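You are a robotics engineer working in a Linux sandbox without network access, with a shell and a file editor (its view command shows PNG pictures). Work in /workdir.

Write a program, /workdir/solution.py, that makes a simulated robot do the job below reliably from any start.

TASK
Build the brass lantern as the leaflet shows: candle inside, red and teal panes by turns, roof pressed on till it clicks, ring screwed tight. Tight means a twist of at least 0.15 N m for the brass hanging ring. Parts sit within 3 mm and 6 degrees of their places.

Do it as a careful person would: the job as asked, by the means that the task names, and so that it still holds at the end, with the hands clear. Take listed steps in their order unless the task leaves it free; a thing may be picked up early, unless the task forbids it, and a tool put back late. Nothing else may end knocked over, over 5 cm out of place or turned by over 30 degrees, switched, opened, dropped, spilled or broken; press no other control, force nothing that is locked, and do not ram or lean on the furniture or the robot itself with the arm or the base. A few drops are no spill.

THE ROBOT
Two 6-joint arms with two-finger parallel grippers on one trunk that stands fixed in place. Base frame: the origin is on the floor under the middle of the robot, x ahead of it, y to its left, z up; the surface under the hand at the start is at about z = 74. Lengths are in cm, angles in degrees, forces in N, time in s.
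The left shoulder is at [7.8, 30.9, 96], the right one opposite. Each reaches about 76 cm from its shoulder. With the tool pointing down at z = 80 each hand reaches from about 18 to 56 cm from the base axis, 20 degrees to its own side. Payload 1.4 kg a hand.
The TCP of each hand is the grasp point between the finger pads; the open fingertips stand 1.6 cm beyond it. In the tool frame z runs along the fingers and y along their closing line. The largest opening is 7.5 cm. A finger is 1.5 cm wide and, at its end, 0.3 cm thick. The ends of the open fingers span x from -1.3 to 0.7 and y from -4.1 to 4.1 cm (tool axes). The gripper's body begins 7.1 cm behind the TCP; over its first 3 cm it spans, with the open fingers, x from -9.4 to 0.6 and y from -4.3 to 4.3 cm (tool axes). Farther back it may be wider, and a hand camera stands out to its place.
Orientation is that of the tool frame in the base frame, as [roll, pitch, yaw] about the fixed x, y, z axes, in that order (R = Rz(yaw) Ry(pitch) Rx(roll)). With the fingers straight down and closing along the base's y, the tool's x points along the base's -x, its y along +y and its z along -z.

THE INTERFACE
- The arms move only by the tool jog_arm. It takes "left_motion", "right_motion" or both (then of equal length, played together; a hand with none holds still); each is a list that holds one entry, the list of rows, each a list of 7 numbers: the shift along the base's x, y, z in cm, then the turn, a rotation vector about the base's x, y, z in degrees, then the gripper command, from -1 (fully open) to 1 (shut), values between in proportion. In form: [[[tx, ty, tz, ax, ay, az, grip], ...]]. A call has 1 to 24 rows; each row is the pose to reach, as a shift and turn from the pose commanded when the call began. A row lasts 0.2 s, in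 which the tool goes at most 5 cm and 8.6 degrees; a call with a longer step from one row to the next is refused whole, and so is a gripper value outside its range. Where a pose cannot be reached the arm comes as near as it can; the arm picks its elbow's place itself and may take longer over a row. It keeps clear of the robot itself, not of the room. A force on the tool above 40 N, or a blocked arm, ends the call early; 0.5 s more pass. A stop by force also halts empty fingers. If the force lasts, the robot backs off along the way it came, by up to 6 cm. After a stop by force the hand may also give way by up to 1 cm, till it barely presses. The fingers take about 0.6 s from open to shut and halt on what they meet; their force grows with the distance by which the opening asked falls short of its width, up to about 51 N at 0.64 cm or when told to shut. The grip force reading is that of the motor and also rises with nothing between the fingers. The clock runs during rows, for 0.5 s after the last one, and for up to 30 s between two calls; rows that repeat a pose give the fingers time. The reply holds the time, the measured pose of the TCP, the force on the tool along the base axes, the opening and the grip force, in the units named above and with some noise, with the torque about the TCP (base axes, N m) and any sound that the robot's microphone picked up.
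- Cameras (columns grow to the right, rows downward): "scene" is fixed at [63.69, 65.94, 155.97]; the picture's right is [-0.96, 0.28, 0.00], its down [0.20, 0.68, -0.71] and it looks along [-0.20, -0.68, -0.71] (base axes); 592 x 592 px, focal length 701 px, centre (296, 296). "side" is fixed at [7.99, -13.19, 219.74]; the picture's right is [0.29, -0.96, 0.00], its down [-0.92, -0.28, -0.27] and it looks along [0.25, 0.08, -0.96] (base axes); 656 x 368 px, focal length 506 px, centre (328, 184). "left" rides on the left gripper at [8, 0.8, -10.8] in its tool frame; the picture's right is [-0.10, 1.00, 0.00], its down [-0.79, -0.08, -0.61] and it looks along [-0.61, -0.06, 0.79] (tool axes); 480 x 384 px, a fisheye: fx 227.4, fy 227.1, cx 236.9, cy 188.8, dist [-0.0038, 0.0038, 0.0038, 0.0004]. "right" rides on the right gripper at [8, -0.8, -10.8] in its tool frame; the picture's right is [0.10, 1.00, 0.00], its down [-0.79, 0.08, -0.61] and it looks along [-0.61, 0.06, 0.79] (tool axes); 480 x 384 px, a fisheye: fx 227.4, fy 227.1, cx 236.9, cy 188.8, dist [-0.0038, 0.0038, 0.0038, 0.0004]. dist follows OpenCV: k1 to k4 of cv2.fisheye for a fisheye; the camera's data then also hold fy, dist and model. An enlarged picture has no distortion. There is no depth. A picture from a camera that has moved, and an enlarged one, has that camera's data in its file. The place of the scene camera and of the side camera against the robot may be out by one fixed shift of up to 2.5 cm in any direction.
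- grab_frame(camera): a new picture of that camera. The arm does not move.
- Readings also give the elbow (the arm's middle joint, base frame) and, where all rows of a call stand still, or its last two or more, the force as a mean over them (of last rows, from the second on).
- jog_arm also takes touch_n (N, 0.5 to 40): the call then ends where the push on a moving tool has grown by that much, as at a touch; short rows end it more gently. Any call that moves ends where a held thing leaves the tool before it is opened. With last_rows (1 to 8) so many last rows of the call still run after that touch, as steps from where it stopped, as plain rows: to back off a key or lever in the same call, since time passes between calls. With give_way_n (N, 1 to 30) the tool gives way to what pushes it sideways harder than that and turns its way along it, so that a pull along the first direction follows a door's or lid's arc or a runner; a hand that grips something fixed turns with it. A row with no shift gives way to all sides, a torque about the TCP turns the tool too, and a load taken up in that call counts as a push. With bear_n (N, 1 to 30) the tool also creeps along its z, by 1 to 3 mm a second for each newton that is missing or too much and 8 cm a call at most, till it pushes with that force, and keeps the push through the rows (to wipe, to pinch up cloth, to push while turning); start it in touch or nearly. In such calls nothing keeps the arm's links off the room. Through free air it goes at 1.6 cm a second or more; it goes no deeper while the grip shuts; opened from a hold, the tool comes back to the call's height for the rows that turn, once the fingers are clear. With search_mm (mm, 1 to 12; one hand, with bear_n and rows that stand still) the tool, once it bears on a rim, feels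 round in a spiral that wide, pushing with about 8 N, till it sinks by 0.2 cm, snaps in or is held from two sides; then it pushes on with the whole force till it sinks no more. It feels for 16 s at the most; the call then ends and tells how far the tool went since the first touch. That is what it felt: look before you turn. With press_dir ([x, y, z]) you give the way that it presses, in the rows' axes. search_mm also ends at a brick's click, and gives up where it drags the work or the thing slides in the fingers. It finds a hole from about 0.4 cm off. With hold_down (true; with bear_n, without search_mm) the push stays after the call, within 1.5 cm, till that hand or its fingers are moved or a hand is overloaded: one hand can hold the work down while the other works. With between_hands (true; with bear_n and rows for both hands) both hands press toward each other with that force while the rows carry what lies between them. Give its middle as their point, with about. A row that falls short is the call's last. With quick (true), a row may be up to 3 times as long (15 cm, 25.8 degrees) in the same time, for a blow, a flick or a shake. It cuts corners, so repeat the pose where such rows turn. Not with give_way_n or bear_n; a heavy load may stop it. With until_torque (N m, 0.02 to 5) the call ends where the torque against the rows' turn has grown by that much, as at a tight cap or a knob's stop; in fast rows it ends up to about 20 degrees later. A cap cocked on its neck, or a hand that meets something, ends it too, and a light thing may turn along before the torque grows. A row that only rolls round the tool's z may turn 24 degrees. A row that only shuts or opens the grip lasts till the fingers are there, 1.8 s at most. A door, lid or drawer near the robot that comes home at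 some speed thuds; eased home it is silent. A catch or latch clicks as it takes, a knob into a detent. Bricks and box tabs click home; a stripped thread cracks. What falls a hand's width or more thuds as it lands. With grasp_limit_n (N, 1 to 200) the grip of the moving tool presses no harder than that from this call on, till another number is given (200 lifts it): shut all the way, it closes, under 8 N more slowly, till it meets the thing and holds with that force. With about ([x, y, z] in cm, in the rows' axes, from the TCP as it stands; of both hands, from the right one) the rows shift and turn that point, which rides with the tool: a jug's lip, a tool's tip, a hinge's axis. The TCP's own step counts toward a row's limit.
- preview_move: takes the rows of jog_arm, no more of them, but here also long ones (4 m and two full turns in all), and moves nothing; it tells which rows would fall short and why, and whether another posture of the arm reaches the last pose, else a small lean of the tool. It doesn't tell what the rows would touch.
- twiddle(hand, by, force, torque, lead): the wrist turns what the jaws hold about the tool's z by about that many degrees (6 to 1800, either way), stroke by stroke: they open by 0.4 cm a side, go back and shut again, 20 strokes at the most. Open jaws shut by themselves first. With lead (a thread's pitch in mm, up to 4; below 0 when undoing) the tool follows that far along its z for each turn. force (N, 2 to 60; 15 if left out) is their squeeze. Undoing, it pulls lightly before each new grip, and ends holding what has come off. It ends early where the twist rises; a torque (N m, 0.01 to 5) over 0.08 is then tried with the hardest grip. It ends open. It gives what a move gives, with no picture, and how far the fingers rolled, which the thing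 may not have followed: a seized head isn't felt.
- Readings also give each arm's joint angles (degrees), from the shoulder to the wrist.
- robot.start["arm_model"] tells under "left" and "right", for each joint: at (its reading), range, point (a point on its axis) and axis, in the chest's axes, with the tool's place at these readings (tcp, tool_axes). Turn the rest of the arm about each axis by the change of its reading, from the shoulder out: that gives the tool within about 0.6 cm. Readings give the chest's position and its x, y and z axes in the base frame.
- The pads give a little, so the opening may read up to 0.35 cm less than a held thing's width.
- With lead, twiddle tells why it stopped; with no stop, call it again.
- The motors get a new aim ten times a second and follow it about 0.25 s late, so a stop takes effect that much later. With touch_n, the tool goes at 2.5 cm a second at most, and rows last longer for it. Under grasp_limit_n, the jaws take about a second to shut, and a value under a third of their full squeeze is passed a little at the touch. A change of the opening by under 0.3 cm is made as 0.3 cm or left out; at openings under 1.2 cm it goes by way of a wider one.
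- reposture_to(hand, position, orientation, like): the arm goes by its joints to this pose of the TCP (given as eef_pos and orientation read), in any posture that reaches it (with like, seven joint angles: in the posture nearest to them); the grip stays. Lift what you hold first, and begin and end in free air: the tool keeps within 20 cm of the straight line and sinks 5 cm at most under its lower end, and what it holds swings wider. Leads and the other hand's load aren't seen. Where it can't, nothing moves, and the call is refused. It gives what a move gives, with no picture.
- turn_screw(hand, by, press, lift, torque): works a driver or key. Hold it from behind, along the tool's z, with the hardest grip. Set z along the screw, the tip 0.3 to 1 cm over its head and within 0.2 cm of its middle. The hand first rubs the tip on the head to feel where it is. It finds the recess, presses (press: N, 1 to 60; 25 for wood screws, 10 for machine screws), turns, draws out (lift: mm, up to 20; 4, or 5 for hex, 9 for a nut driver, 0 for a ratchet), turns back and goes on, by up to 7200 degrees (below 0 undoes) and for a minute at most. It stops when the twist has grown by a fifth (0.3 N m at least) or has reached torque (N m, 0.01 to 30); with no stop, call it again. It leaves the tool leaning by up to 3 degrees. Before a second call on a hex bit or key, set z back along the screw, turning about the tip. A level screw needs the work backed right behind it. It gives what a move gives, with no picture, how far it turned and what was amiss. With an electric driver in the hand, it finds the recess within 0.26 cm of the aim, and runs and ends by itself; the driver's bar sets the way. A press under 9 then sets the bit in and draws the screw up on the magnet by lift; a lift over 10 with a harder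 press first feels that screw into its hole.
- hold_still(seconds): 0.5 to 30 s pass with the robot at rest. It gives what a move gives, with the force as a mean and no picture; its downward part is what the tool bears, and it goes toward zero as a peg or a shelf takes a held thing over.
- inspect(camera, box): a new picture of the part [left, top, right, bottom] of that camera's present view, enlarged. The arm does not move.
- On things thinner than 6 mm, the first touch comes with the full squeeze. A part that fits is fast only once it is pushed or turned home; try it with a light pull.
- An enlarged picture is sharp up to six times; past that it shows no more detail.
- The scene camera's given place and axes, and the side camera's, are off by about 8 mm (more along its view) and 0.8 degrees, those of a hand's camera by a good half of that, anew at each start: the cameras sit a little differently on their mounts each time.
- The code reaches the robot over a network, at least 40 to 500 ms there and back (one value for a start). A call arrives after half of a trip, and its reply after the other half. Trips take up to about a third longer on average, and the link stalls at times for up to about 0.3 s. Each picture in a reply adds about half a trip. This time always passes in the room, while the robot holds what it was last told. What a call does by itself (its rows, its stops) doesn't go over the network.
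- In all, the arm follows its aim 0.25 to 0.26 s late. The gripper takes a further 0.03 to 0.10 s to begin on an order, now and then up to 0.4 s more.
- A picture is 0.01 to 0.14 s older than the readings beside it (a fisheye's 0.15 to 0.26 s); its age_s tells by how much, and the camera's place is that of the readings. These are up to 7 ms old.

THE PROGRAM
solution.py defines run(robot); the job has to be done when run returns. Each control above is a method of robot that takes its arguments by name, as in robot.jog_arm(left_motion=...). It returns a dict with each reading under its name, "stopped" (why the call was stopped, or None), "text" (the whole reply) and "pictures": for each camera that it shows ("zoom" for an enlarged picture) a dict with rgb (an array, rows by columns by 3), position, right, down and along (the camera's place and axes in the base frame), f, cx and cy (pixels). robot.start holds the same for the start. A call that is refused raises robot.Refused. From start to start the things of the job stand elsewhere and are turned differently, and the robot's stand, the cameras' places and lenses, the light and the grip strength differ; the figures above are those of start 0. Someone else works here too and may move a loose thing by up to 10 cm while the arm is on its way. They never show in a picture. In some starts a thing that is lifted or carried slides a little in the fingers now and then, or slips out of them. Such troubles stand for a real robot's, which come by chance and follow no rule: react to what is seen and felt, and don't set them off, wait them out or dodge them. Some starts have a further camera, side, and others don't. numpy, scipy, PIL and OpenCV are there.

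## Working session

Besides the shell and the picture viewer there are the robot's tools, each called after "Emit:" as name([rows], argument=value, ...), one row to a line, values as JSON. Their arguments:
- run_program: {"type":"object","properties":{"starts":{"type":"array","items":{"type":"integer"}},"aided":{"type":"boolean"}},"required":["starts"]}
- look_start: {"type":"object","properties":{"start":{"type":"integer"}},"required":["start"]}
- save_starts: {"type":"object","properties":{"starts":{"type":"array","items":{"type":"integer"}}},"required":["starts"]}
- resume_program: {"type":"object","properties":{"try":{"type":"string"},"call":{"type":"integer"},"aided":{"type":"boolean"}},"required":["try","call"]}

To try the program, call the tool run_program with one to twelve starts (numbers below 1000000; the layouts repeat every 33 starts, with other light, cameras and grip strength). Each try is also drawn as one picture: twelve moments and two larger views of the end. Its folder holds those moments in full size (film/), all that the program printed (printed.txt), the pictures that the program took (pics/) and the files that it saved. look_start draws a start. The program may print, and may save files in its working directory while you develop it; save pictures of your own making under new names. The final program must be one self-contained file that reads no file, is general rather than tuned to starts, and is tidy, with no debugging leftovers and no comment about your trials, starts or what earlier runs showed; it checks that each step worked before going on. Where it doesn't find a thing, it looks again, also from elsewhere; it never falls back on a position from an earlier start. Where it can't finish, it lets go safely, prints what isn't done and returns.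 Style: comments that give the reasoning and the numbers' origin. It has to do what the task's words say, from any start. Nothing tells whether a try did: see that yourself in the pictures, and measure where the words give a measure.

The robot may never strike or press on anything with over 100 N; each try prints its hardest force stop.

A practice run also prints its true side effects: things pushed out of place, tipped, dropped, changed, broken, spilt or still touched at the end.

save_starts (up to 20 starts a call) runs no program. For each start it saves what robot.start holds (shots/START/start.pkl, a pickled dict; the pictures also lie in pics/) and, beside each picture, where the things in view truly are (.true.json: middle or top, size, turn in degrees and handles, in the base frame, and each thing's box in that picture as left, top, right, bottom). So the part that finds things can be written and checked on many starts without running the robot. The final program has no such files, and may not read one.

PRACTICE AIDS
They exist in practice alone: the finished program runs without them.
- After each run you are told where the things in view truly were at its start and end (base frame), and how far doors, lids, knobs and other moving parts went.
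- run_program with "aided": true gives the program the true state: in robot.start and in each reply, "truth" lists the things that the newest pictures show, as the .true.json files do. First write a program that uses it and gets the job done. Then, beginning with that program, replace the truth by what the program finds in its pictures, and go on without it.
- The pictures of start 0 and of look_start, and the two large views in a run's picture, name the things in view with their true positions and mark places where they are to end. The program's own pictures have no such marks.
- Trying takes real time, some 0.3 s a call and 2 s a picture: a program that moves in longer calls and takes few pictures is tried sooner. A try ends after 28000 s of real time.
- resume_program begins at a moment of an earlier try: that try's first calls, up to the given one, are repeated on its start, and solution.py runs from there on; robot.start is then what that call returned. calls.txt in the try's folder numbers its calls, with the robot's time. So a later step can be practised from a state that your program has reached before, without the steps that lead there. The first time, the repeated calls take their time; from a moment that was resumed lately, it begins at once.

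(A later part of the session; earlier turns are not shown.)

```bash
cd /workdir && cat src/6_*.py
```

```text
# ------------------------------------------------------------------------------------- looking and getting about

GOOD_FIT = 0.55  # a right fit finds 0.7 to 0.9 of its outline, a wrong one up to 0.4


def parking(hand, turn):
    """Drawn back and high, where the hand's camera overlooks its side of the table; turn is toward the middle."""
    heading = SIDE[hand] * turn
    return tool_at(shoulder(hand) + rot([0, 0, heading]) @ [25.5, 0, 9], heading, 22)


class Bench:
    """The two arms, the cameras and what is known about the things on the table."""

    def __init__(self, robot):
        self.robot = robot
        self.pictures = dict(robot.start["pictures"])
        self.survey = Survey({camera: (inv(read_pose(robot.start, camera)) if camera in SIDE else np.eye(4))
                              @ camera_pose(picture) for camera, picture in self.pictures.items()})
        self.arms = {hand: Arm(robot, hand, self.survey) for hand in SIDE}
        self.white = {camera: table_tint(np.zeros((0, 3))) for camera in self.pictures}
        # What stands in or on a thing, as (name, pose in that thing's frame).
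        self.contents = {"frame": [], "rack": [(name, pose([x, y, 0.8])) for name, x in (("red pane", -5), ("teal pane", 5))
                                               for y in (-8, 0, 8)]}
        self.litter = []  # corners of a part that has fallen
        self.table = None  # lines (outward normal, offset) round what is table for sure
        # Planes round the space known to be free. At first that is the width within which the hands start.
        self.bounds = np.array([[0, side, 0, -50.0] for side in (-1, 1)])

    def other(self, arm):
        return self.arms["left" if arm.hand == "right" else "right"]

    def loaded(self):
        """The arm that holds a part, or None."""
        return next((arm for arm in self.arms.values() if arm.load), None)

    def place(self, name):
        return self.survey.place(name)

    def shape(self, name):
        """A thing with its contents. The ring is left out, since its turn changes."""
        return sum((SHAPES[part].at(T) for part, T in self.contents.get(name, []) if part != "ring"), SHAPES[name])

    def things(self, without=()):
        """Name and pose of all that stands on the table, and of its contents."""
        return [(part, self.place(name) @ T) for name in self.survey.current if name not in without
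                for part, T in [(name, np.eye(4))] + self.contents.get(name, [])]

    # ---- getting about

    def obstacles(self, without=()):
        """Upright cylinders (x, y, radius, top) round all known things."""
        cylinders = [(0, 0, 1000, TABLE)]
        for part, T in self.things(without):
            for x, y, radius, top in BULK[part]:
                p = apply(T, [x, y, top])
                cylinders.append((p[0], p[1], radius, p[2]))
        return np.array(cylinders + [(x, y, 1, z) for x, y, z in self.litter if "litter" not in without])

    def hands_apart(self, arm, poses):
        """The least gap between the hands, beyond the 4 cm or so on which the robot insists."""
        own, other = balls_at(arm.balls(), poses), balls_at(self.other(arm).balls(), [self.other(arm).tool()])
        return (norm(own[:, None, :3] - other[:, :3], axis=2) - own[:, 3:] - other[:, 3]).min() - 4

    def clearance(self, arm, poses):
        """The least gap between the hand, at any of poses, and the things or the table."""
        return least_gap(arm.with_motor(arm.balls(), poses), self.obstacles())

    def trespass(self, arm, T):
        """How far a hand at T sticks out of the space known to be free."""
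        balls = arm.with_motor(hand_balls(7), [T])
        return max(0, (balls[:, :3] @ self.bounds[:, :3].T + self.bounds[:, 3] + balls[:, 3:]).max())

    def grip_clearance(self, T, opening, name):
        """The gap between a hand at T and all things but the one it reaches for."""
        return least_gap(balls_at(hand_balls(opening), [T]), self.obstacles([name])[1:])

    def above(self, arm, T):
        """T raised until hand and load are clear of everything, or as far as the arm reaches."""
        poses = [T, *itertools.takewhile(lambda V: arm.room(V) > 0.2, (up(z) @ T for z in range(1, 14)))]
        return next((V for V in poses if self.clearance(arm, [V]) > 1.5), poses[-1])

    def withdraw(self, arm):
        T = self.above(arm, arm.tool())
        if T[2, 3] > arm.tool()[2, 3]:
            arm.glide(T, 0.7)

    def reach(self, arm, T):
        """Goes to T, by way of raised and drawn-back poses where the direct way is tight. Says whether it could."""
        def detours(A):
            back = rot([0, 0, arm.heading_to(A)])[:, 0]
            poses = [pose([0, 0, z] - r * back) @ A for r in (0, 7, 15) for z in (0, 5, 11, 18, 26) if r or z]
            return [[]] + [[arm.joints(V)] for V in poses if arm.room(V) > 0.6]

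        def length(way):
            return np.abs(np.diff([arm.q, *way], axis=0)[:, :4]).max(1).sum()

        self.withdraw(arm)
        wanted = min(3.0, self.clearance(arm, [arm.tool(), T]) - 0.15)
        apart = min(2.0, self.hands_apart(arm, [arm.tool()]) - 0.3)
        if self.hands_apart(arm, [T]) < apart:
            return False
        ways = [a + b + [arm.joints(T)] for a, b in itertools.product(detours(arm.tool()), detours(T))]
        gaps, previews = {}, 0
        for needed in (wanted, min(1.2, wanted - 0.5), min(0.3, wanted - 1)):
            for i, way in enumerate(sorted(ways, key=length)):
                path = [q for a, b in zip([arm.q, *way], way) for q in np.linspace(a, b, int(max(abs(b - a)) / 3) + 2)]
                if i not in gaps:
                    poses = [self.survey.tool(arm.hand, q) for q in path]
                    gaps[i] = self.clearance(arm, poses) if self.hands_apart(arm, poses) >= apart else -np.inf
                if gaps[i] >= needed and previews < 8:
                    if arm.can_follow(path):
                        arm.sweep(way)
                        return True
                    gaps[i], previews = -np.inf, previews + 1
        return False

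    def travel(self, arm, T):
        """Through free air to T; the other arm makes way if need be."""
        if arm.room(T) < 0:
            raise Trouble("a place is out of the %s arm's reach" % arm.hand)
        other = self.other(arm)
        if not (self.reach(arm, T) or self.reach(other, parking(other.hand, -30)) and self.reach(arm, T)):
            raise Trouble("the %s arm has no clear way" % arm.hand)

    def park(self, arm, turn=0):
        while turn < -25 and self.trespass(arm, parking(arm.hand, turn)):
            turn += 5
        if norm(offset(parking(arm.hand, turn), arm.tool())) > 3:
            self.travel(arm, parking(arm.hand, turn))

    # ---- looking

    def cameras(self, arm):
        """That arm's camera, the other's and the fixed ones."""
        return sorted(self.pictures, key=lambda camera: (camera != arm.hand, camera not in SIDE))

    def wide(self, camera):
        """A whole picture; the table in it sets the camera's white balance."""
        picture = self.robot.grab_frame(camera=camera)["pictures"][camera]
        view = View(camera, picture, self.white[camera])
        table = lattice(np.arange(36, 66), np.arange(-45, 45), [TABLE])
        pixels = view.pixels(apply(inv(self.survey.camera_of(view)), table))
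        x, y = pixels[view.shows(pixels)].astype(int).T
        self.white[camera] = table_tint(cv2.blur(view.rgb, (3, 3))[y, x])
        return View(camera, picture, self.white[camera])

    def zoom(self, camera, points, margin):
        """An enlarged picture of points (base frame) and margin (cm) round them, or None if they are out of view."""
        C = self.survey.camera(camera, self.arms[camera].q if camera in SIDE else None)
        seen = apply(inv(C), points)[:, None] + margin * lattice([-1, 1], [-1, 1], [0])
        box = zoom_box(self.pictures[camera], seen.reshape(-1, 3))
        if box is None:
            return None
        return View(camera, self.robot.inspect(camera=camera, box=box)["pictures"]["zoom"], self.white[camera])

    def mask(self, view, subject, near=np.inf):
        """Tells the view what may hide the subject, expected near a point: hands, their loads and the larger things."""
        shapes = [SHAPES[part].at(T) for part, T in self.things(without=(subject, "bead"))
                  if part != "ring" and (part != subject or norm(T[:3, 3] - near) > 3)]
        for arm in self.arms.values():
            T = self.survey.tool(arm.hand, self.survey.joints_in(view)) if arm.hand == view.camera else arm.tool()
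            shapes.append((fingers_shape(arm.opening - 0.1) + PALM).at(T))
            if arm.load and arm.load.name != subject:
                shapes.append(SHAPES[arm.load.name].at(T @ arm.load.T))
        view.blockers = apply(inv(self.survey.camera_of(view)), np.concatenate([s.triangles for s in shapes]))

    def sight(self, camera, name, guess, lost=False):
        """Looks for a thing at about guess and, if it stands there, records it. Says whether it did."""
        shape = self.shape(name)
        rough = self.survey.count(camera) < (3 if camera in SIDE else 1)
        reach = 4.5 if lost and name == "rack" else 4.0 if rough else 2.5 if lost else 1.0
        view = self.zoom(camera, apply(guess, shape.corners()), reach)
        if view is None:
            return False
        self.mask(view, name)
        C = self.survey.camera_of(view)
        lean, sink = (4, 1.5) if rough else (0.5, 0.2)
        spread = [1.5, 1.5, sink, lean, lean, 10 if PERIOD[name] else 0.1]
        turns = np.arange(0, 360 if len(self.contents.get(name, [])) > 1 else PERIOD[name] or 1, 10) if lost else [0]
        fit = view.fit(shape, [inv(C) @ guess @ spin(a) for a in turns], spread, reach)
        T = C @ fit.T
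        if fit.visible < (0.55 if lost else 0.3):
            return False
        if fit.quality < GOOD_FIT or lean_of(T) > 3 * lean + 1.5 or abs(T[2, 3] - TABLE) > 3 * sink + 0.4:
            return False
        if lost or (not rough and (np.abs(offset(guess, T)[[0, 1, 5]]) > [0.25, 0.25, 1.5]).any()):
            self.survey.put(name, T)
        self.survey.add(view, name, fit)
        return True

    def confirm_place(self, name, arm):
        """Checks, first with that arm's camera, that a thing is still where it was."""
        was = self.place(name)
        seen = any(self.sight(camera, name, was) for camera in self.cameras(arm))
        if not seen or norm(offset(was, self.place(name))[:3]) > 1.5:
            raise Trouble("the %s isn't where it was" % name)

    def locate(self, view, name, guess, spread, reach, turns=(0,)):
        """Fits a thing that may be reach (cm) from guess; spread is as for refine. None if it isn't there."""
        self.mask(view, name, guess[:3, 3])
        T = inv(self.survey.camera_of(view)) @ guess
        spread = np.array(spread) * [1, 1, 1, 1, 1, 1 if PERIOD[name] else 0.02]
        fit = view.fit(self.shape(name), [T @ spin(a) for a in turns], spread, reach)
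        fit.info = fit.info + np.diag(1 / np.square(spread))
        dbg('   locate', view.camera, name, fit.quality, fit.visible, offset(T, fit.T))
        return fit if fit.quality > GOOD_FIT else None

    def spot(self, camera, name, guess, spread, reach, turns=(0,)):
        """Where a camera sees a part that should be near guess, in any pose, or None."""
        view = self.zoom(camera, apply(guess, SHAPES[name].corners()), reach)
        fit = view and self.locate(view, name, guess, spread, reach, turns)
        return fit and self.survey.camera_of(view) @ fit.T

    def find(self, name, views=None):
        """Searches the whole table: with every camera, then again with the free hands turned to other sides."""
        self.survey.current.pop(name, None)
        for turn in (None, 0, 25, -25, 45):
            if turn is not None:
                views = None
                for arm in self.arms.values():
                    self.park(arm, turn)
            views = views or [self.wide(camera) for camera in self.pictures]
            for view in views:
                self.mask(view, name)
            spots = [(score, view.camera, xy) for view in views
                     for score, xy in likely_places(view, self.survey.camera_of(view), name, ROUGH[name])]
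            taken = self.obstacles()[1:]
            spots = [s for s in spots if (norm(taken[:, :2] - s[2], axis=1) > taken[:, 2] - 0.5).all()]
            # A spot on which several cameras agree is no picture in the leaflet and nothing on the floor.
            spots.sort(key=lambda s, every=tuple(spots): -s[0] - sum(o[0] for o in every if norm(o[2] - s[2]) < 4))
            for _, camera, xy in spots[:14]:
                if self.sight(camera, name, standing(*xy), lost=True):
                    return
        raise Trouble("the %s is nowhere to be seen standing on the table" % name)

    def vantage(self, arm, target, distance, turn=0, tilt=25):
        """A clear pose from which the hand's camera sees target just beyond the fingertips, near the one asked."""
        options = []
        for more_turn, more_tilt, farther in itertools.product((0, -15, 15, -35, 35), (0, -10, 10, 20), (0, 5, 10, 18)):
            T = tool_at([0, 0, 0], bearing(target - shoulder(arm.hand)) + turn + more_turn, tilt + more_tilt)
            sight_line = rot([22, 0, 0])[:, 2] * (distance + farther)
            T[:3, 3] = target - apply(T @ self.survey.mount(arm.hand), sight_line)
            options.append((abs(more_turn) / 15 + abs(more_tilt) / 10 + farther / 5, T))
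        for _, T in sorted(options, key=lambda option: option[0]):
            gap = min(self.clearance(arm, [T]), self.hands_apart(arm, [T]))
            if arm.room(T) > 1.5 and gap > 4 and not self.trespass(arm, T):
                return T
        return None

    def visit(self, arm, name, distance=26, turn=0, tilt=25):
        """Goes to look at a thing from near by, and searches for it if it isn't there any more."""
        for _ in range(3):
            T = self.vantage(arm, apply(self.place(name), self.shape(name).middle()), distance, turn, tilt)
            if T is not None:
                self.travel(arm, T)
            if self.sight(arm.hand, name, self.place(name)):
                return
            self.find(name)
            turn += 20
        raise Trouble("the %s can't be made out from near by" % name)

    def sight_fingers(self, arm):
        """Ties the hand's camera to its fingers."""
        shape = fingers_shape(arm.opening)
        view = self.zoom(arm.hand, apply(arm.tool(), lattice([0], [-4, 0, 4], [-3, 1.5])), 0.8)
        fit = view.refine(shape, inv(self.survey.mount(arm.hand)), [0.5] * 3 + [0.4] * 3, (16, 12, 8, 5, 3, 2, 1, 1))
        if fit.quality > GOOD_FIT:
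            self.survey.add(view, None, fit)

    def take_stock(self):
        """Finds the kit, and calibrates each arm by looking at the frame from five quite different postures."""
        for arm in self.arms.values():
            self.park(arm)
        views = [self.wide(camera) for camera in self.pictures]
        self.find("frame", views)
        for camera in list(self.pictures):
            self.sight(camera, "frame", self.place("frame"))
            if camera not in SIDE and not self.survey.count(camera):
                del self.pictures[camera]  # it can't be tied to the arms, and would mislead
        for name in ("roof", "rack", "candle"):
            self.find(name, [view for view in views if view.camera in self.pictures])
        for arm in self.arms.values():
            arm.open_to(5.5)
            self.sight_fingers(arm)
            arm.open_to(7.5)
            for distance, turn, tilt in ((36, 0, 25), (30, -45, 12), (29, 0, 0), (30, 45, 12), (30, 20, 36)):
                self.visit(arm, "frame", distance, turn * SIDE[arm.hand], tilt)
            self.park(arm)
        views = [self.wide(camera) for camera in self.pictures]
        for name in ("bead", "ring"):
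            self.find(name, views)
        self.stake_out()

    def stake_out(self):
        """There is table between the things and, as the robot stands square to it, up to the nearest one.

        A wall may be a hand's width beside them, and the leaflet leans back just behind them.
        """
        feet = np.concatenate([apply(T, SHAPES[name].corners())[:, :2] for name, T in self.things()])
        self.table = ConvexHull(np.r_[feet, np.minimum(feet, [feet[:, 0].min() + 1.5, np.inf])]).equations
        sides = [[0, side, 0, -max(50, (side * feet[:, 1]).max() + 10)] for side in (-1, 1)]
        behind = [[x, y, -0.5, d - 3 + 0.5 * TABLE] for x, y, d in self.table if x > 0.8]
        self.bounds = np.array(sides + behind)
```

```bash
cd /workdir && cat src/8_*.py
```

```text
# ------------------------------------------------------------------------------------- picking up and setting down

LYING = {"roof": 124, "ring": 102}  # lean of a part that lies on its side, where its shape doesn't make that 90
# For a part that has fallen: its holds, each with whether it is on the upended part, the range of tilts in which
# the hand clears the part itself, and the greatest tilt with which it can still be put in its seat (-1: none).
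PANE_RESCUE = [("fallen pane", False, -140, 140, 58), ("fallen pane", True, -140, 140, -1)]
RESCUE = {"red pane": PANE_RESCUE, "teal pane": PANE_RESCUE,
          "candle": [("candle", False, -140, 140, 40)],
          "roof": [("roof", False, -64, 104, 60), ("stud", False, -88, 120, -1)],
          "bead": [("bead", False, -140, 140, 72), ("bead", True, -140, 140, 72)],
          "ring": [("ring", False, -140, 140, 72)]}


def attitudes(name):
    """All turns of a part about its middle, some 17 degrees apart; its axis follows a golden-angle spiral."""
    angles = [(137.5 * k, np.degrees(np.arccos(1 - (k + 0.5) / 75)), turn)
              for k in range(150) for turn in range(0, PERIOD[name] or 1, 20)]
    centred = pose(-SHAPES[name].middle())
    return [pose(R=R) @ centred for R in Rotation.from_euler("ZYZ", angles, degrees=True).as_matrix()]


def raised(T, height):
    """The tool moved up, square to its closing line, so that neither finger comes nearer to what lies between them."""
    return pose(height * unit([0, 0, 1] - T[2, 1] * T[:3, 1])) @ T


class Handler(Planner):
    """Takes parts up, also those that have fallen, and sets them down."""

    def note_astray(self, step, P):
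        """The step's part is no longer where it waited, but at about P."""
        if step.astray is None and "pane" in step.name:
            self.contents["rack"].pop(0)
        self.survey.current.pop(step.name, None)
        step.astray = apply(P, SHAPES[step.name].middle())

    def note_fallen(self, step, P):
        self.note_astray(step, P)
        self.litter = apply(P, SHAPES[step.name].outermost())

    def note_placed(self, step):
        self.contents["frame"].append((step.name, step.seat))
        step.placed, self.litter = True, []

    def take(self, step, arm, how, P, G, spread, shallow=False):
        """Grips the part at about P and lifts it. For a shallow grip the fingertips first feel for what it lies on."""
        arm.open_to(how.opening)
        self.travel(arm, raised(P @ G, how.approach))
        P = self.spot(arm.hand, step.name, P, spread, 1.5)
        if P is None:
            raise Trouble("the %s isn't where it was" % step.name)
        arm.descend(P @ G, 0.15)
        if shallow:
            arm.glide(P @ G, lead=arm.lag() + arm.yields([0, 0, -2.5]), rows=3)
        arm.shut(how.force)
        dbg('shut', arm.opening, offset(P @ G, arm.tool()))
        if not arm.holds(how.widths):
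            raise Trouble("the %s wasn't gripped" % step.name)
        T = inv(arm.tool()) @ P
        arm.load = SimpleNamespace(name=step.name, T=T, how=how, pinch=apply(T, [0, 0, how.height]), firm=True)
        self.note_astray(step, P)
        self.litter = []
        arm.glide(up(4) @ arm.tool(), 0.6)

    def check_load(self, arm):
        """Measures how the load now sits in the fingers. Only a pane is still safe after sliding by a centimetre."""
        load = arm.load
        P = self.spot(arm.hand, load.name, arm.tool() @ load.T, [0.5, 0.5, 0.5, 5, 5, 5], 1.5)
        if P is None and arm.opening > 0.1:
            P = self.make_out(arm.hand, load.name, [apply(arm.tool() @ load.T, SHAPES[load.name].middle())])
        if P is not None:
            load.T = inv(arm.tool()) @ P
        slid = norm(apply(load.T, [0, 0, load.how.height]) - load.pinch)
        load.firm = arm.holds(load.how.widths) and (slid < 1.0 or "pane" in load.name)
        if P is None or not load.firm:
            raise Trouble("the %s has slipped" % load.name)

    # ---- parts that have fallen

    def blot(self, view, name):
        """Takes the known things of the part's colour out of a view, so that none of them passes for it."""
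        keep, T = np.ones(view.rgb.shape[:2], np.uint8), inv(self.survey.camera_of(view))
        for part, P in self.things():
            if HUE.get(part) == HUE.get(name):
                for triangle in view.pixels(apply(T @ P, SHAPES[part].triangles)):
                    cv2.fillConvexPoly(keep, np.rint(np.clip(triangle, -9999, 9999)).astype(np.int32), 0)
        view.paints *= cv2.erode(keep, np.ones((3, 3)))[..., None]

    def make_out(self, camera, name, points):
        """The pose of a part that lies anyhow, with its middle near one of points, or None."""
        shape = SHAPES[name]
        view = self.zoom(camera, np.repeat(points, 4, 0), 1.3 * shape.radius() + 1)
        if view is None:
            return None
        self.mask(view, name)
        if not self.loaded():
            self.blot(view, name)
        C = self.survey.camera_of(view)
        slid = sorted((view.slide(shape, inv(C) @ pose(p) @ T, 110, 10) for p in points for T in attitudes(name)),
                      key=lambda option: -option[0])
        spread = [2, 2, 2, 20, 20, 20 if PERIOD[name] else 0.1]
        count = 24 if PERIOD[name] else 150  # a round part's outline says little about its attitude
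        fits = [view.refine(shape, T, spread, (12, 9, 6, 4, 3, 2, 1.4, 1, 0.7)) for _, T in slid[:count]]
        sunk = [TABLE - apply(C @ fit.T, shape.corners())[:, 2].min() for fit in fits]
        scores = [fit.score - 0.2 * (1 - fit.visible) - 3 * max(0, s) / norm(fit.T[:3, 3]) for fit, s in zip(fits, sunk)]
        best = int(np.argmax(scores))
        dbg('   make_out', camera, name, np.sort(scores)[::-1][:8], best, fits[best].quality, fits[best].visible, sunk[best], apply(C @ fits[best].T, shape.middle()), lean_of(C @ fits[best].T), _draw(view, shape, fits[best]) and '')
        T = fits[best].T
        if "pane" in name:
            T = max(T, T @ shape.upended(), key=view.arch_strength)
        return up(max(0, sunk[best])) @ C @ T if scores[best] > GOOD_FIT + 0.05 else None

    def scan(self, step, arm):
        """Looks for a fallen part with every camera. Gives the camera that made it out and its pose, or two Nones."""
        name, spots = step.name, []
        size, height = SHAPES[name].radius(), {"roof": 4, "candle": 2.2}.get(name, 1)
        look = HUE.get(name, BRASS), arc(0.38 * size, height, 160, 9), arc(1.2 * size + 1, height, 165)
        for camera in self.pictures:
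            view = self.wide(camera)
            self.mask(view, name)
            self.blot(view, name)
            C = self.survey.camera_of(view)
            for score, xy in likely_places(view, C, name, look):
                low = np.r_[xy, TABLE + height]
                high = low + (C[:3, 3] - low) * 5 / (C[2, 3] - low[2])  # it may lean on something
                spots.append((norm(xy - step.astray[:2]) / 25 - score - 0.5 * (camera == arm.hand), camera, [low, high]))
        for _, camera, points in sorted(spots, key=lambda spot: spot[0])[:6]:
            P = self.make_out(camera, name, points)
            if P is not None:
                return camera, P
        return None, None

    def seek(self, step):
        """The pose of a fallen part, from a hand's camera near by. Looks from ever other sides."""
        for distance, turn in ((28, 0), (27, 35), (27, -35), (40, 0), (40, 50), (40, -50), (30, 0)):
            arm = min(self.arms.values(), key=lambda arm: norm(step.astray - shoulder(arm.hand)))
            self.park(self.other(arm), turn / 2)
            arm.open_to(7.5)
            aim = np.minimum(step.astray, [np.inf, np.inf, TABLE + 6])
            T = self.vantage(arm, aim, distance, turn, 12)
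            if T is not None:
                self.reach(arm, T)
            camera, P = self.scan(step, arm)
            seat = self.place("frame") @ step.seat
            if P is None and norm(aim[:2] - seat[:2, 3]) < 6:  # it may have dropped into its seat, or nearly
                camera, P = arm.hand, self.spot(arm.hand, step.name, seat @ up(0.5), [1, 1, 1, 8, 8, 8], 2.0)
            if P is not None:
                self.note_fallen(step, P)
                if distance >= 30 or camera == arm.hand and norm((step.astray - aim)[:2]) < 12:
                    return P
        raise Trouble("the %s has fallen and is nowhere to be seen" % step.name)

    def bulk_clearance(self, arm, T, opening):
        """The gap between a hand at T, fingers aside, and the table or the things that stand on it."""
        balls = hand_balls(opening)
        return least_gap(arm.with_motor(balls[balls[:, 2] < -5], [T]), self.obstacles(without=["litter"]))

    def finger_lift(self, T, how, point):
        """How much higher than T the fingers must stay, as they shut on point, to clear all else. None if too much."""
        ends = np.concatenate([fingers_shape(width).ends for width in (how.opening + 0.3, max(how.widths))])
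        edges = np.linspace(ends[:, 0], ends[:, 1], 5).reshape(-1, 3)
        eye = point + [0, 0, 200]  # what can't be seen from far above is in or under something
        solid = np.concatenate([SHAPES[part].at(P).triangles for part, P in self.things()]) - eye
        for lift in np.linspace(0, max(0, point[2] - apply(T, edges)[:, 2].min() - 0.05), 4):
            points = apply(raised(T, lift), edges)
            if points[:, 2].min() > TABLE - 0.1 and not hidden(points - eye, solid).any():
                return lift
        return None

    def rescue_grips(self, step, P):
        """All grips within reach on a part at P. Those that can take it straight to its seat cost least."""
        name = step.name
        for arm, (key, upended, least, most, fitting) in itertools.product(self.arms.values(), RESCUE[name]):
            how, flip = HOLD[key], SHAPES[name].upended() if upended else np.eye(4)
            for turn, tilt in itertools.product(range(0, 360, how.period), range(least, most + 1, 4)):
                odd = turn % (PERIOD[name] or 1)
                Q, G = P @ flip @ spin(turn - odd), spin(odd) @ grip(key, tilt)
                T = Q @ G
                room = lean_of(T) > 115 and abs(T[2, 1]) < 0.75 and arm.room(T, raised(T, how.approach))
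                if room < 0.3:
                    continue
                there = self.seat_room(arm, step, self.place("frame"), tilt) if 0 <= tilt <= fitting else None
                direct = there is not None and (there > 0.5 or name not in ("bead", "ring"))
                cost = abs(tilt - 30) / 20 + np.clip(5 - 2 * there, 0, 4) if direct else 12 + abs(tilt) / 15
                swing, roll = np.abs(arm.joints(T)[4:] - [90, 0])
                cost += 6 * abs(T[2, 1]) + 3 * max(0, 2 - room) + swing / 60 + roll / 120 + 2 * (fitting < 0)
                cost += 5 * sum(norm(offset(failed, T)[3:]) < 14 for failed in step.failed_grips)
                yield SimpleNamespace(cost=cost, arm=arm, how=how, P=Q, T=T, direct=direct)

    def choose_rescue(self, step, P):
        """The best of those grips for which hand and fingers have room, or None."""
        best = None
        for option in sorted(self.rescue_grips(step, P), key=lambda option: option.cost):
            if best and option.cost > best.cost:
                break
            gap = self.bulk_clearance(option.arm, option.T, option.how.opening)
            if gap < -0.8:
                continue
            option.lift = self.finger_lift(option.T, option.how, apply(option.P, [0, 0, option.how.height]))
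            if option.lift is not None and gap + option.lift > 0.2:
                option.cost += 2 * option.lift + 2 * max(0, 2 - gap - option.lift)
                option.cost += 5 * self.trespass(option.arm, option.T)
                best = option if not best or option.cost < best.cost else best
        return best

    def helpful_shifts(self, step, P):
        """Shifts over free table, shortest first, after which a part at P could be gripped."""
        shape, things = SHAPES[step.name], self.obstacles(without=["litter"])[1:]
        points = np.r_[shape.outermost(), shape.ends.mean(1)[::len(shape.ends) // 40 + 1]]
        balls = np.c_[points, np.zeros(len(points))]

        def gap(shift):
            return least_gap(balls_at(balls, [pose(k * shift) @ P for k in np.linspace(0.1, 1, 10)]), things)

        def off_table(shift):
            return (self.table @ [*(step.astray + shift)[:2], 1]).max()

        for graze, length, angle in itertools.product((0.1, 1.8), (4, 8, 13, 19), range(0, 360, 20)):
            shift = rot([0, 0, angle])[:, 0] * length
            if gap(shift) > min(0.4, gap(0 * shift)) - graze and off_table(shift) < max(-2, off_table(0 * shift)):
                if all(self.choose_rescue(step, pose(k * shift) @ P) for k in (1, 0.75)):  # it may lag behind
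                    yield shift

    def choose_drag(self, step, P):
        """Arm, tool pose and shift. A pane is drawn by fingertips pressed on it, all else is pushed from behind."""
        corners = apply(P, SHAPES[step.name].corners()) - step.astray
        for shift in self.helpful_shifts(step, P):
            tips = [step.astray + unit(shift) * ((corners @ unit(shift)).min() - 3)]
            if "pane" in step.name:
                tips = apply(P, lattice([0], [0], [PANE_HEIGHT / 2, 2, PANE_HEIGHT - 2])) + [0, 0, 0.15]
            else:
                shift = shift + 3 * unit(shift)
            for tip, turn, tilt, arm in itertools.product(tips, (0, -25, 25, -50, 50), (15, 0, 30, 45),
                                                          self.arms.values()):
                T = tool_at(tip + [0, 0, 0.2], bearing(tip - shoulder(arm.hand)) + turn, tilt) @ up(-1.4)
                way = [pose(k * shift) @ T for k in np.linspace(0, 1, 7)]
                if arm.room(up(5) @ T, *way) > 0.5 and min(self.grip_clearance(W, 2.5, "litter") for W in way) > 0.4:
                    return arm, T, shift
        raise Trouble("the %s lies where it can't be gripped" % step.name)

    def drag(self, step, P):
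        arm, T, shift = self.choose_drag(step, P)
        dbg('drag', arm.hand, T[:3, 3], 180 - lean_of(T), shift)
        self.park(self.other(arm), -20)
        arm.open_to(2.5)
        self.travel(arm, self.above(arm, T))
        arm.descend(T, 0.3)
        push = [0, 0, -6 * ("pane" in step.name)]
        arm.glide(T, lead=arm.yields(push), rows=3)
        arm.glide(pose(shift) @ T, 0.6, arm.yields(push, arm.joints(pose(shift) @ T)))
        self.note_fallen(step, pose(shift) @ P)
        self.withdraw(arm)

    def rescue(self, step):
        """Gets a fallen part into a hand, setting it down on the way until a grip will do for its seat."""
        for _ in range(5):
            P = self.seek(step)
            seat = self.place("frame") @ step.seat
            if norm(step.astray - apply(seat, SHAPES[step.name].middle())) < 0.4 and abs(P[2, 2]) > 0.998:
                return self.note_placed(step)
            way = self.choose_rescue(step, P)
            if not way:
                self.drag(step, P)
                continue
            dbg('rescue', way.arm.hand, way.cost, way.direct, way.lift, 180 - lean_of(inv(way.P) @ way.T), way.arm.joints(way.T))
            self.park(self.other(way.arm), -20)
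            step.failed_grips.append(way.T)  # until it has worked
            self.take(step, way.arm, way.how, way.P, inv(way.P) @ raised(way.T, way.lift),
                      [0.6, 0.6, 0.6, 3, 3, 3], way.lift > 0)
            step.failed_grips.pop()
            if way.direct:
                return self.check_load(way.arm)
            self.set_down(step, way.arm)
        raise Trouble("the %s can't be got into a grip that suits its seat" % step.name)

    def resting_places(self, arm):
        """Poses on free table for the load, best first.

        Upright is best, and all but a pane right themselves from 30 degrees. Otherwise it should lie across the
        arm's heading at middle reach, where the wrist tilts farthest for the next grip.
        """
        name, G = arm.load.name, inv(arm.load.T)
        shape, things = SHAPES[name], self.obstacles()[1:]
        here = apply(arm.tool() @ arm.load.T, shape.middle())[:2]
        spots = np.r_[[here], lattice(np.arange(24, 66, 2.5), np.arange(-55, 56, 2.5), [0])[:, :2]]
        inside = -(spots @ self.table[:, :2].T + self.table[:, 2]).max(1)
        gaps = (norm(things[:, :2] - spots[:, None], axis=2) - things[:, 2]).min(1) - min(shape.radius(), 7.9)
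        off_reach = np.abs(norm(spots - shoulder(arm.hand)[:2], axis=1) - 37)
        costs = norm(spots - here, axis=1) / 8 + np.maximum(0, 5 - inside) / 2 + np.maximum(0, 6 - gaps) / 3
        leans = {} if "pane" in name else {0: 0, 11: 3, 22: 7}
        leans[LYING.get(name, 90)] = 20
        free = np.flatnonzero((inside > 0.8) & (gaps > 0.8))
        options = [(costs[i] + cost + (off_reach[i] / 2 + abs(abs(turn) - 90) / 8 if lean > 45 else abs(turn) / 60),
                    i, turn, side * lean)
                   for i in free for turn in range(-120, 121, 15)
                   for lean, cost in leans.items() for side in (-1, 1)[not lean:]]
        low = np.r_[shape.corners(), apply(G, fingers_shape(arm.opening).corners())]

        def resting(i, turn, R):
            P = spin(bearing(spots[i] - shoulder(arm.hand)[:2]) + turn) @ pose(R=R) @ pose(-shape.middle())
            return pose([*spots[i], TABLE - apply(P, low)[:, 2].min()]) @ P

        for _, i, turn, lean in sorted(options):
            yield resting(i, turn, rot([0, lean, 0]) @ rot([0, 0, -heading_of(G)]))
        for i in sorted(free, key=lambda i: costs[i]):  # failing all that, as it hangs from an upright tool
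            yield resting(i, 0, (tool_at([0, 0, 0], 0, 10) @ arm.load.T)[:3, :3])

    def choose_rest(self, arm):
        def feasible(T):
            return (arm.room(T, up(5) @ T) > 0.8 and self.bulk_clearance(arm, up(1) @ T, 7) > 1.1
                    and not self.trespass(arm, T))

        def promising(P):
            """A lying part is next taken with the fingers slanting from its top end, as far as the table allows."""
            point = apply(P, [0, 0, arm.load.how.height])
            T = tool_at(np.maximum(point, [-np.inf, -np.inf, TABLE + 1.5]), bearing(P[:3, 2]), -35)
            return lean_of(P) < 45 or feasible(T) and self.finger_lift(T, arm.load.how, point) is not None

        places = []
        for P in self.resting_places(arm):
            if feasible(P @ inv(arm.load.T)):
                if promising(P):
                    return P
                places.append(P)
        if not places:
            raise Trouble("there is no room to set the %s down" % arm.load.name)
        return places[0]

    def set_down(self, step, arm):
        P, G = self.choose_rest(arm), inv(arm.load.T)
        dbg('set_down', P[:3, 3], lean_of(P), arm.joints(P @ G))
        self.travel(arm, up(3) @ P @ G)
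        arm.glide(up(-0.3) @ P @ G, 0.4)
        arm.let_go(2.0)
        self.note_fallen(step, P)
        arm.glide(up(3) @ P @ G, 0.7)
        self.withdraw(arm)
```

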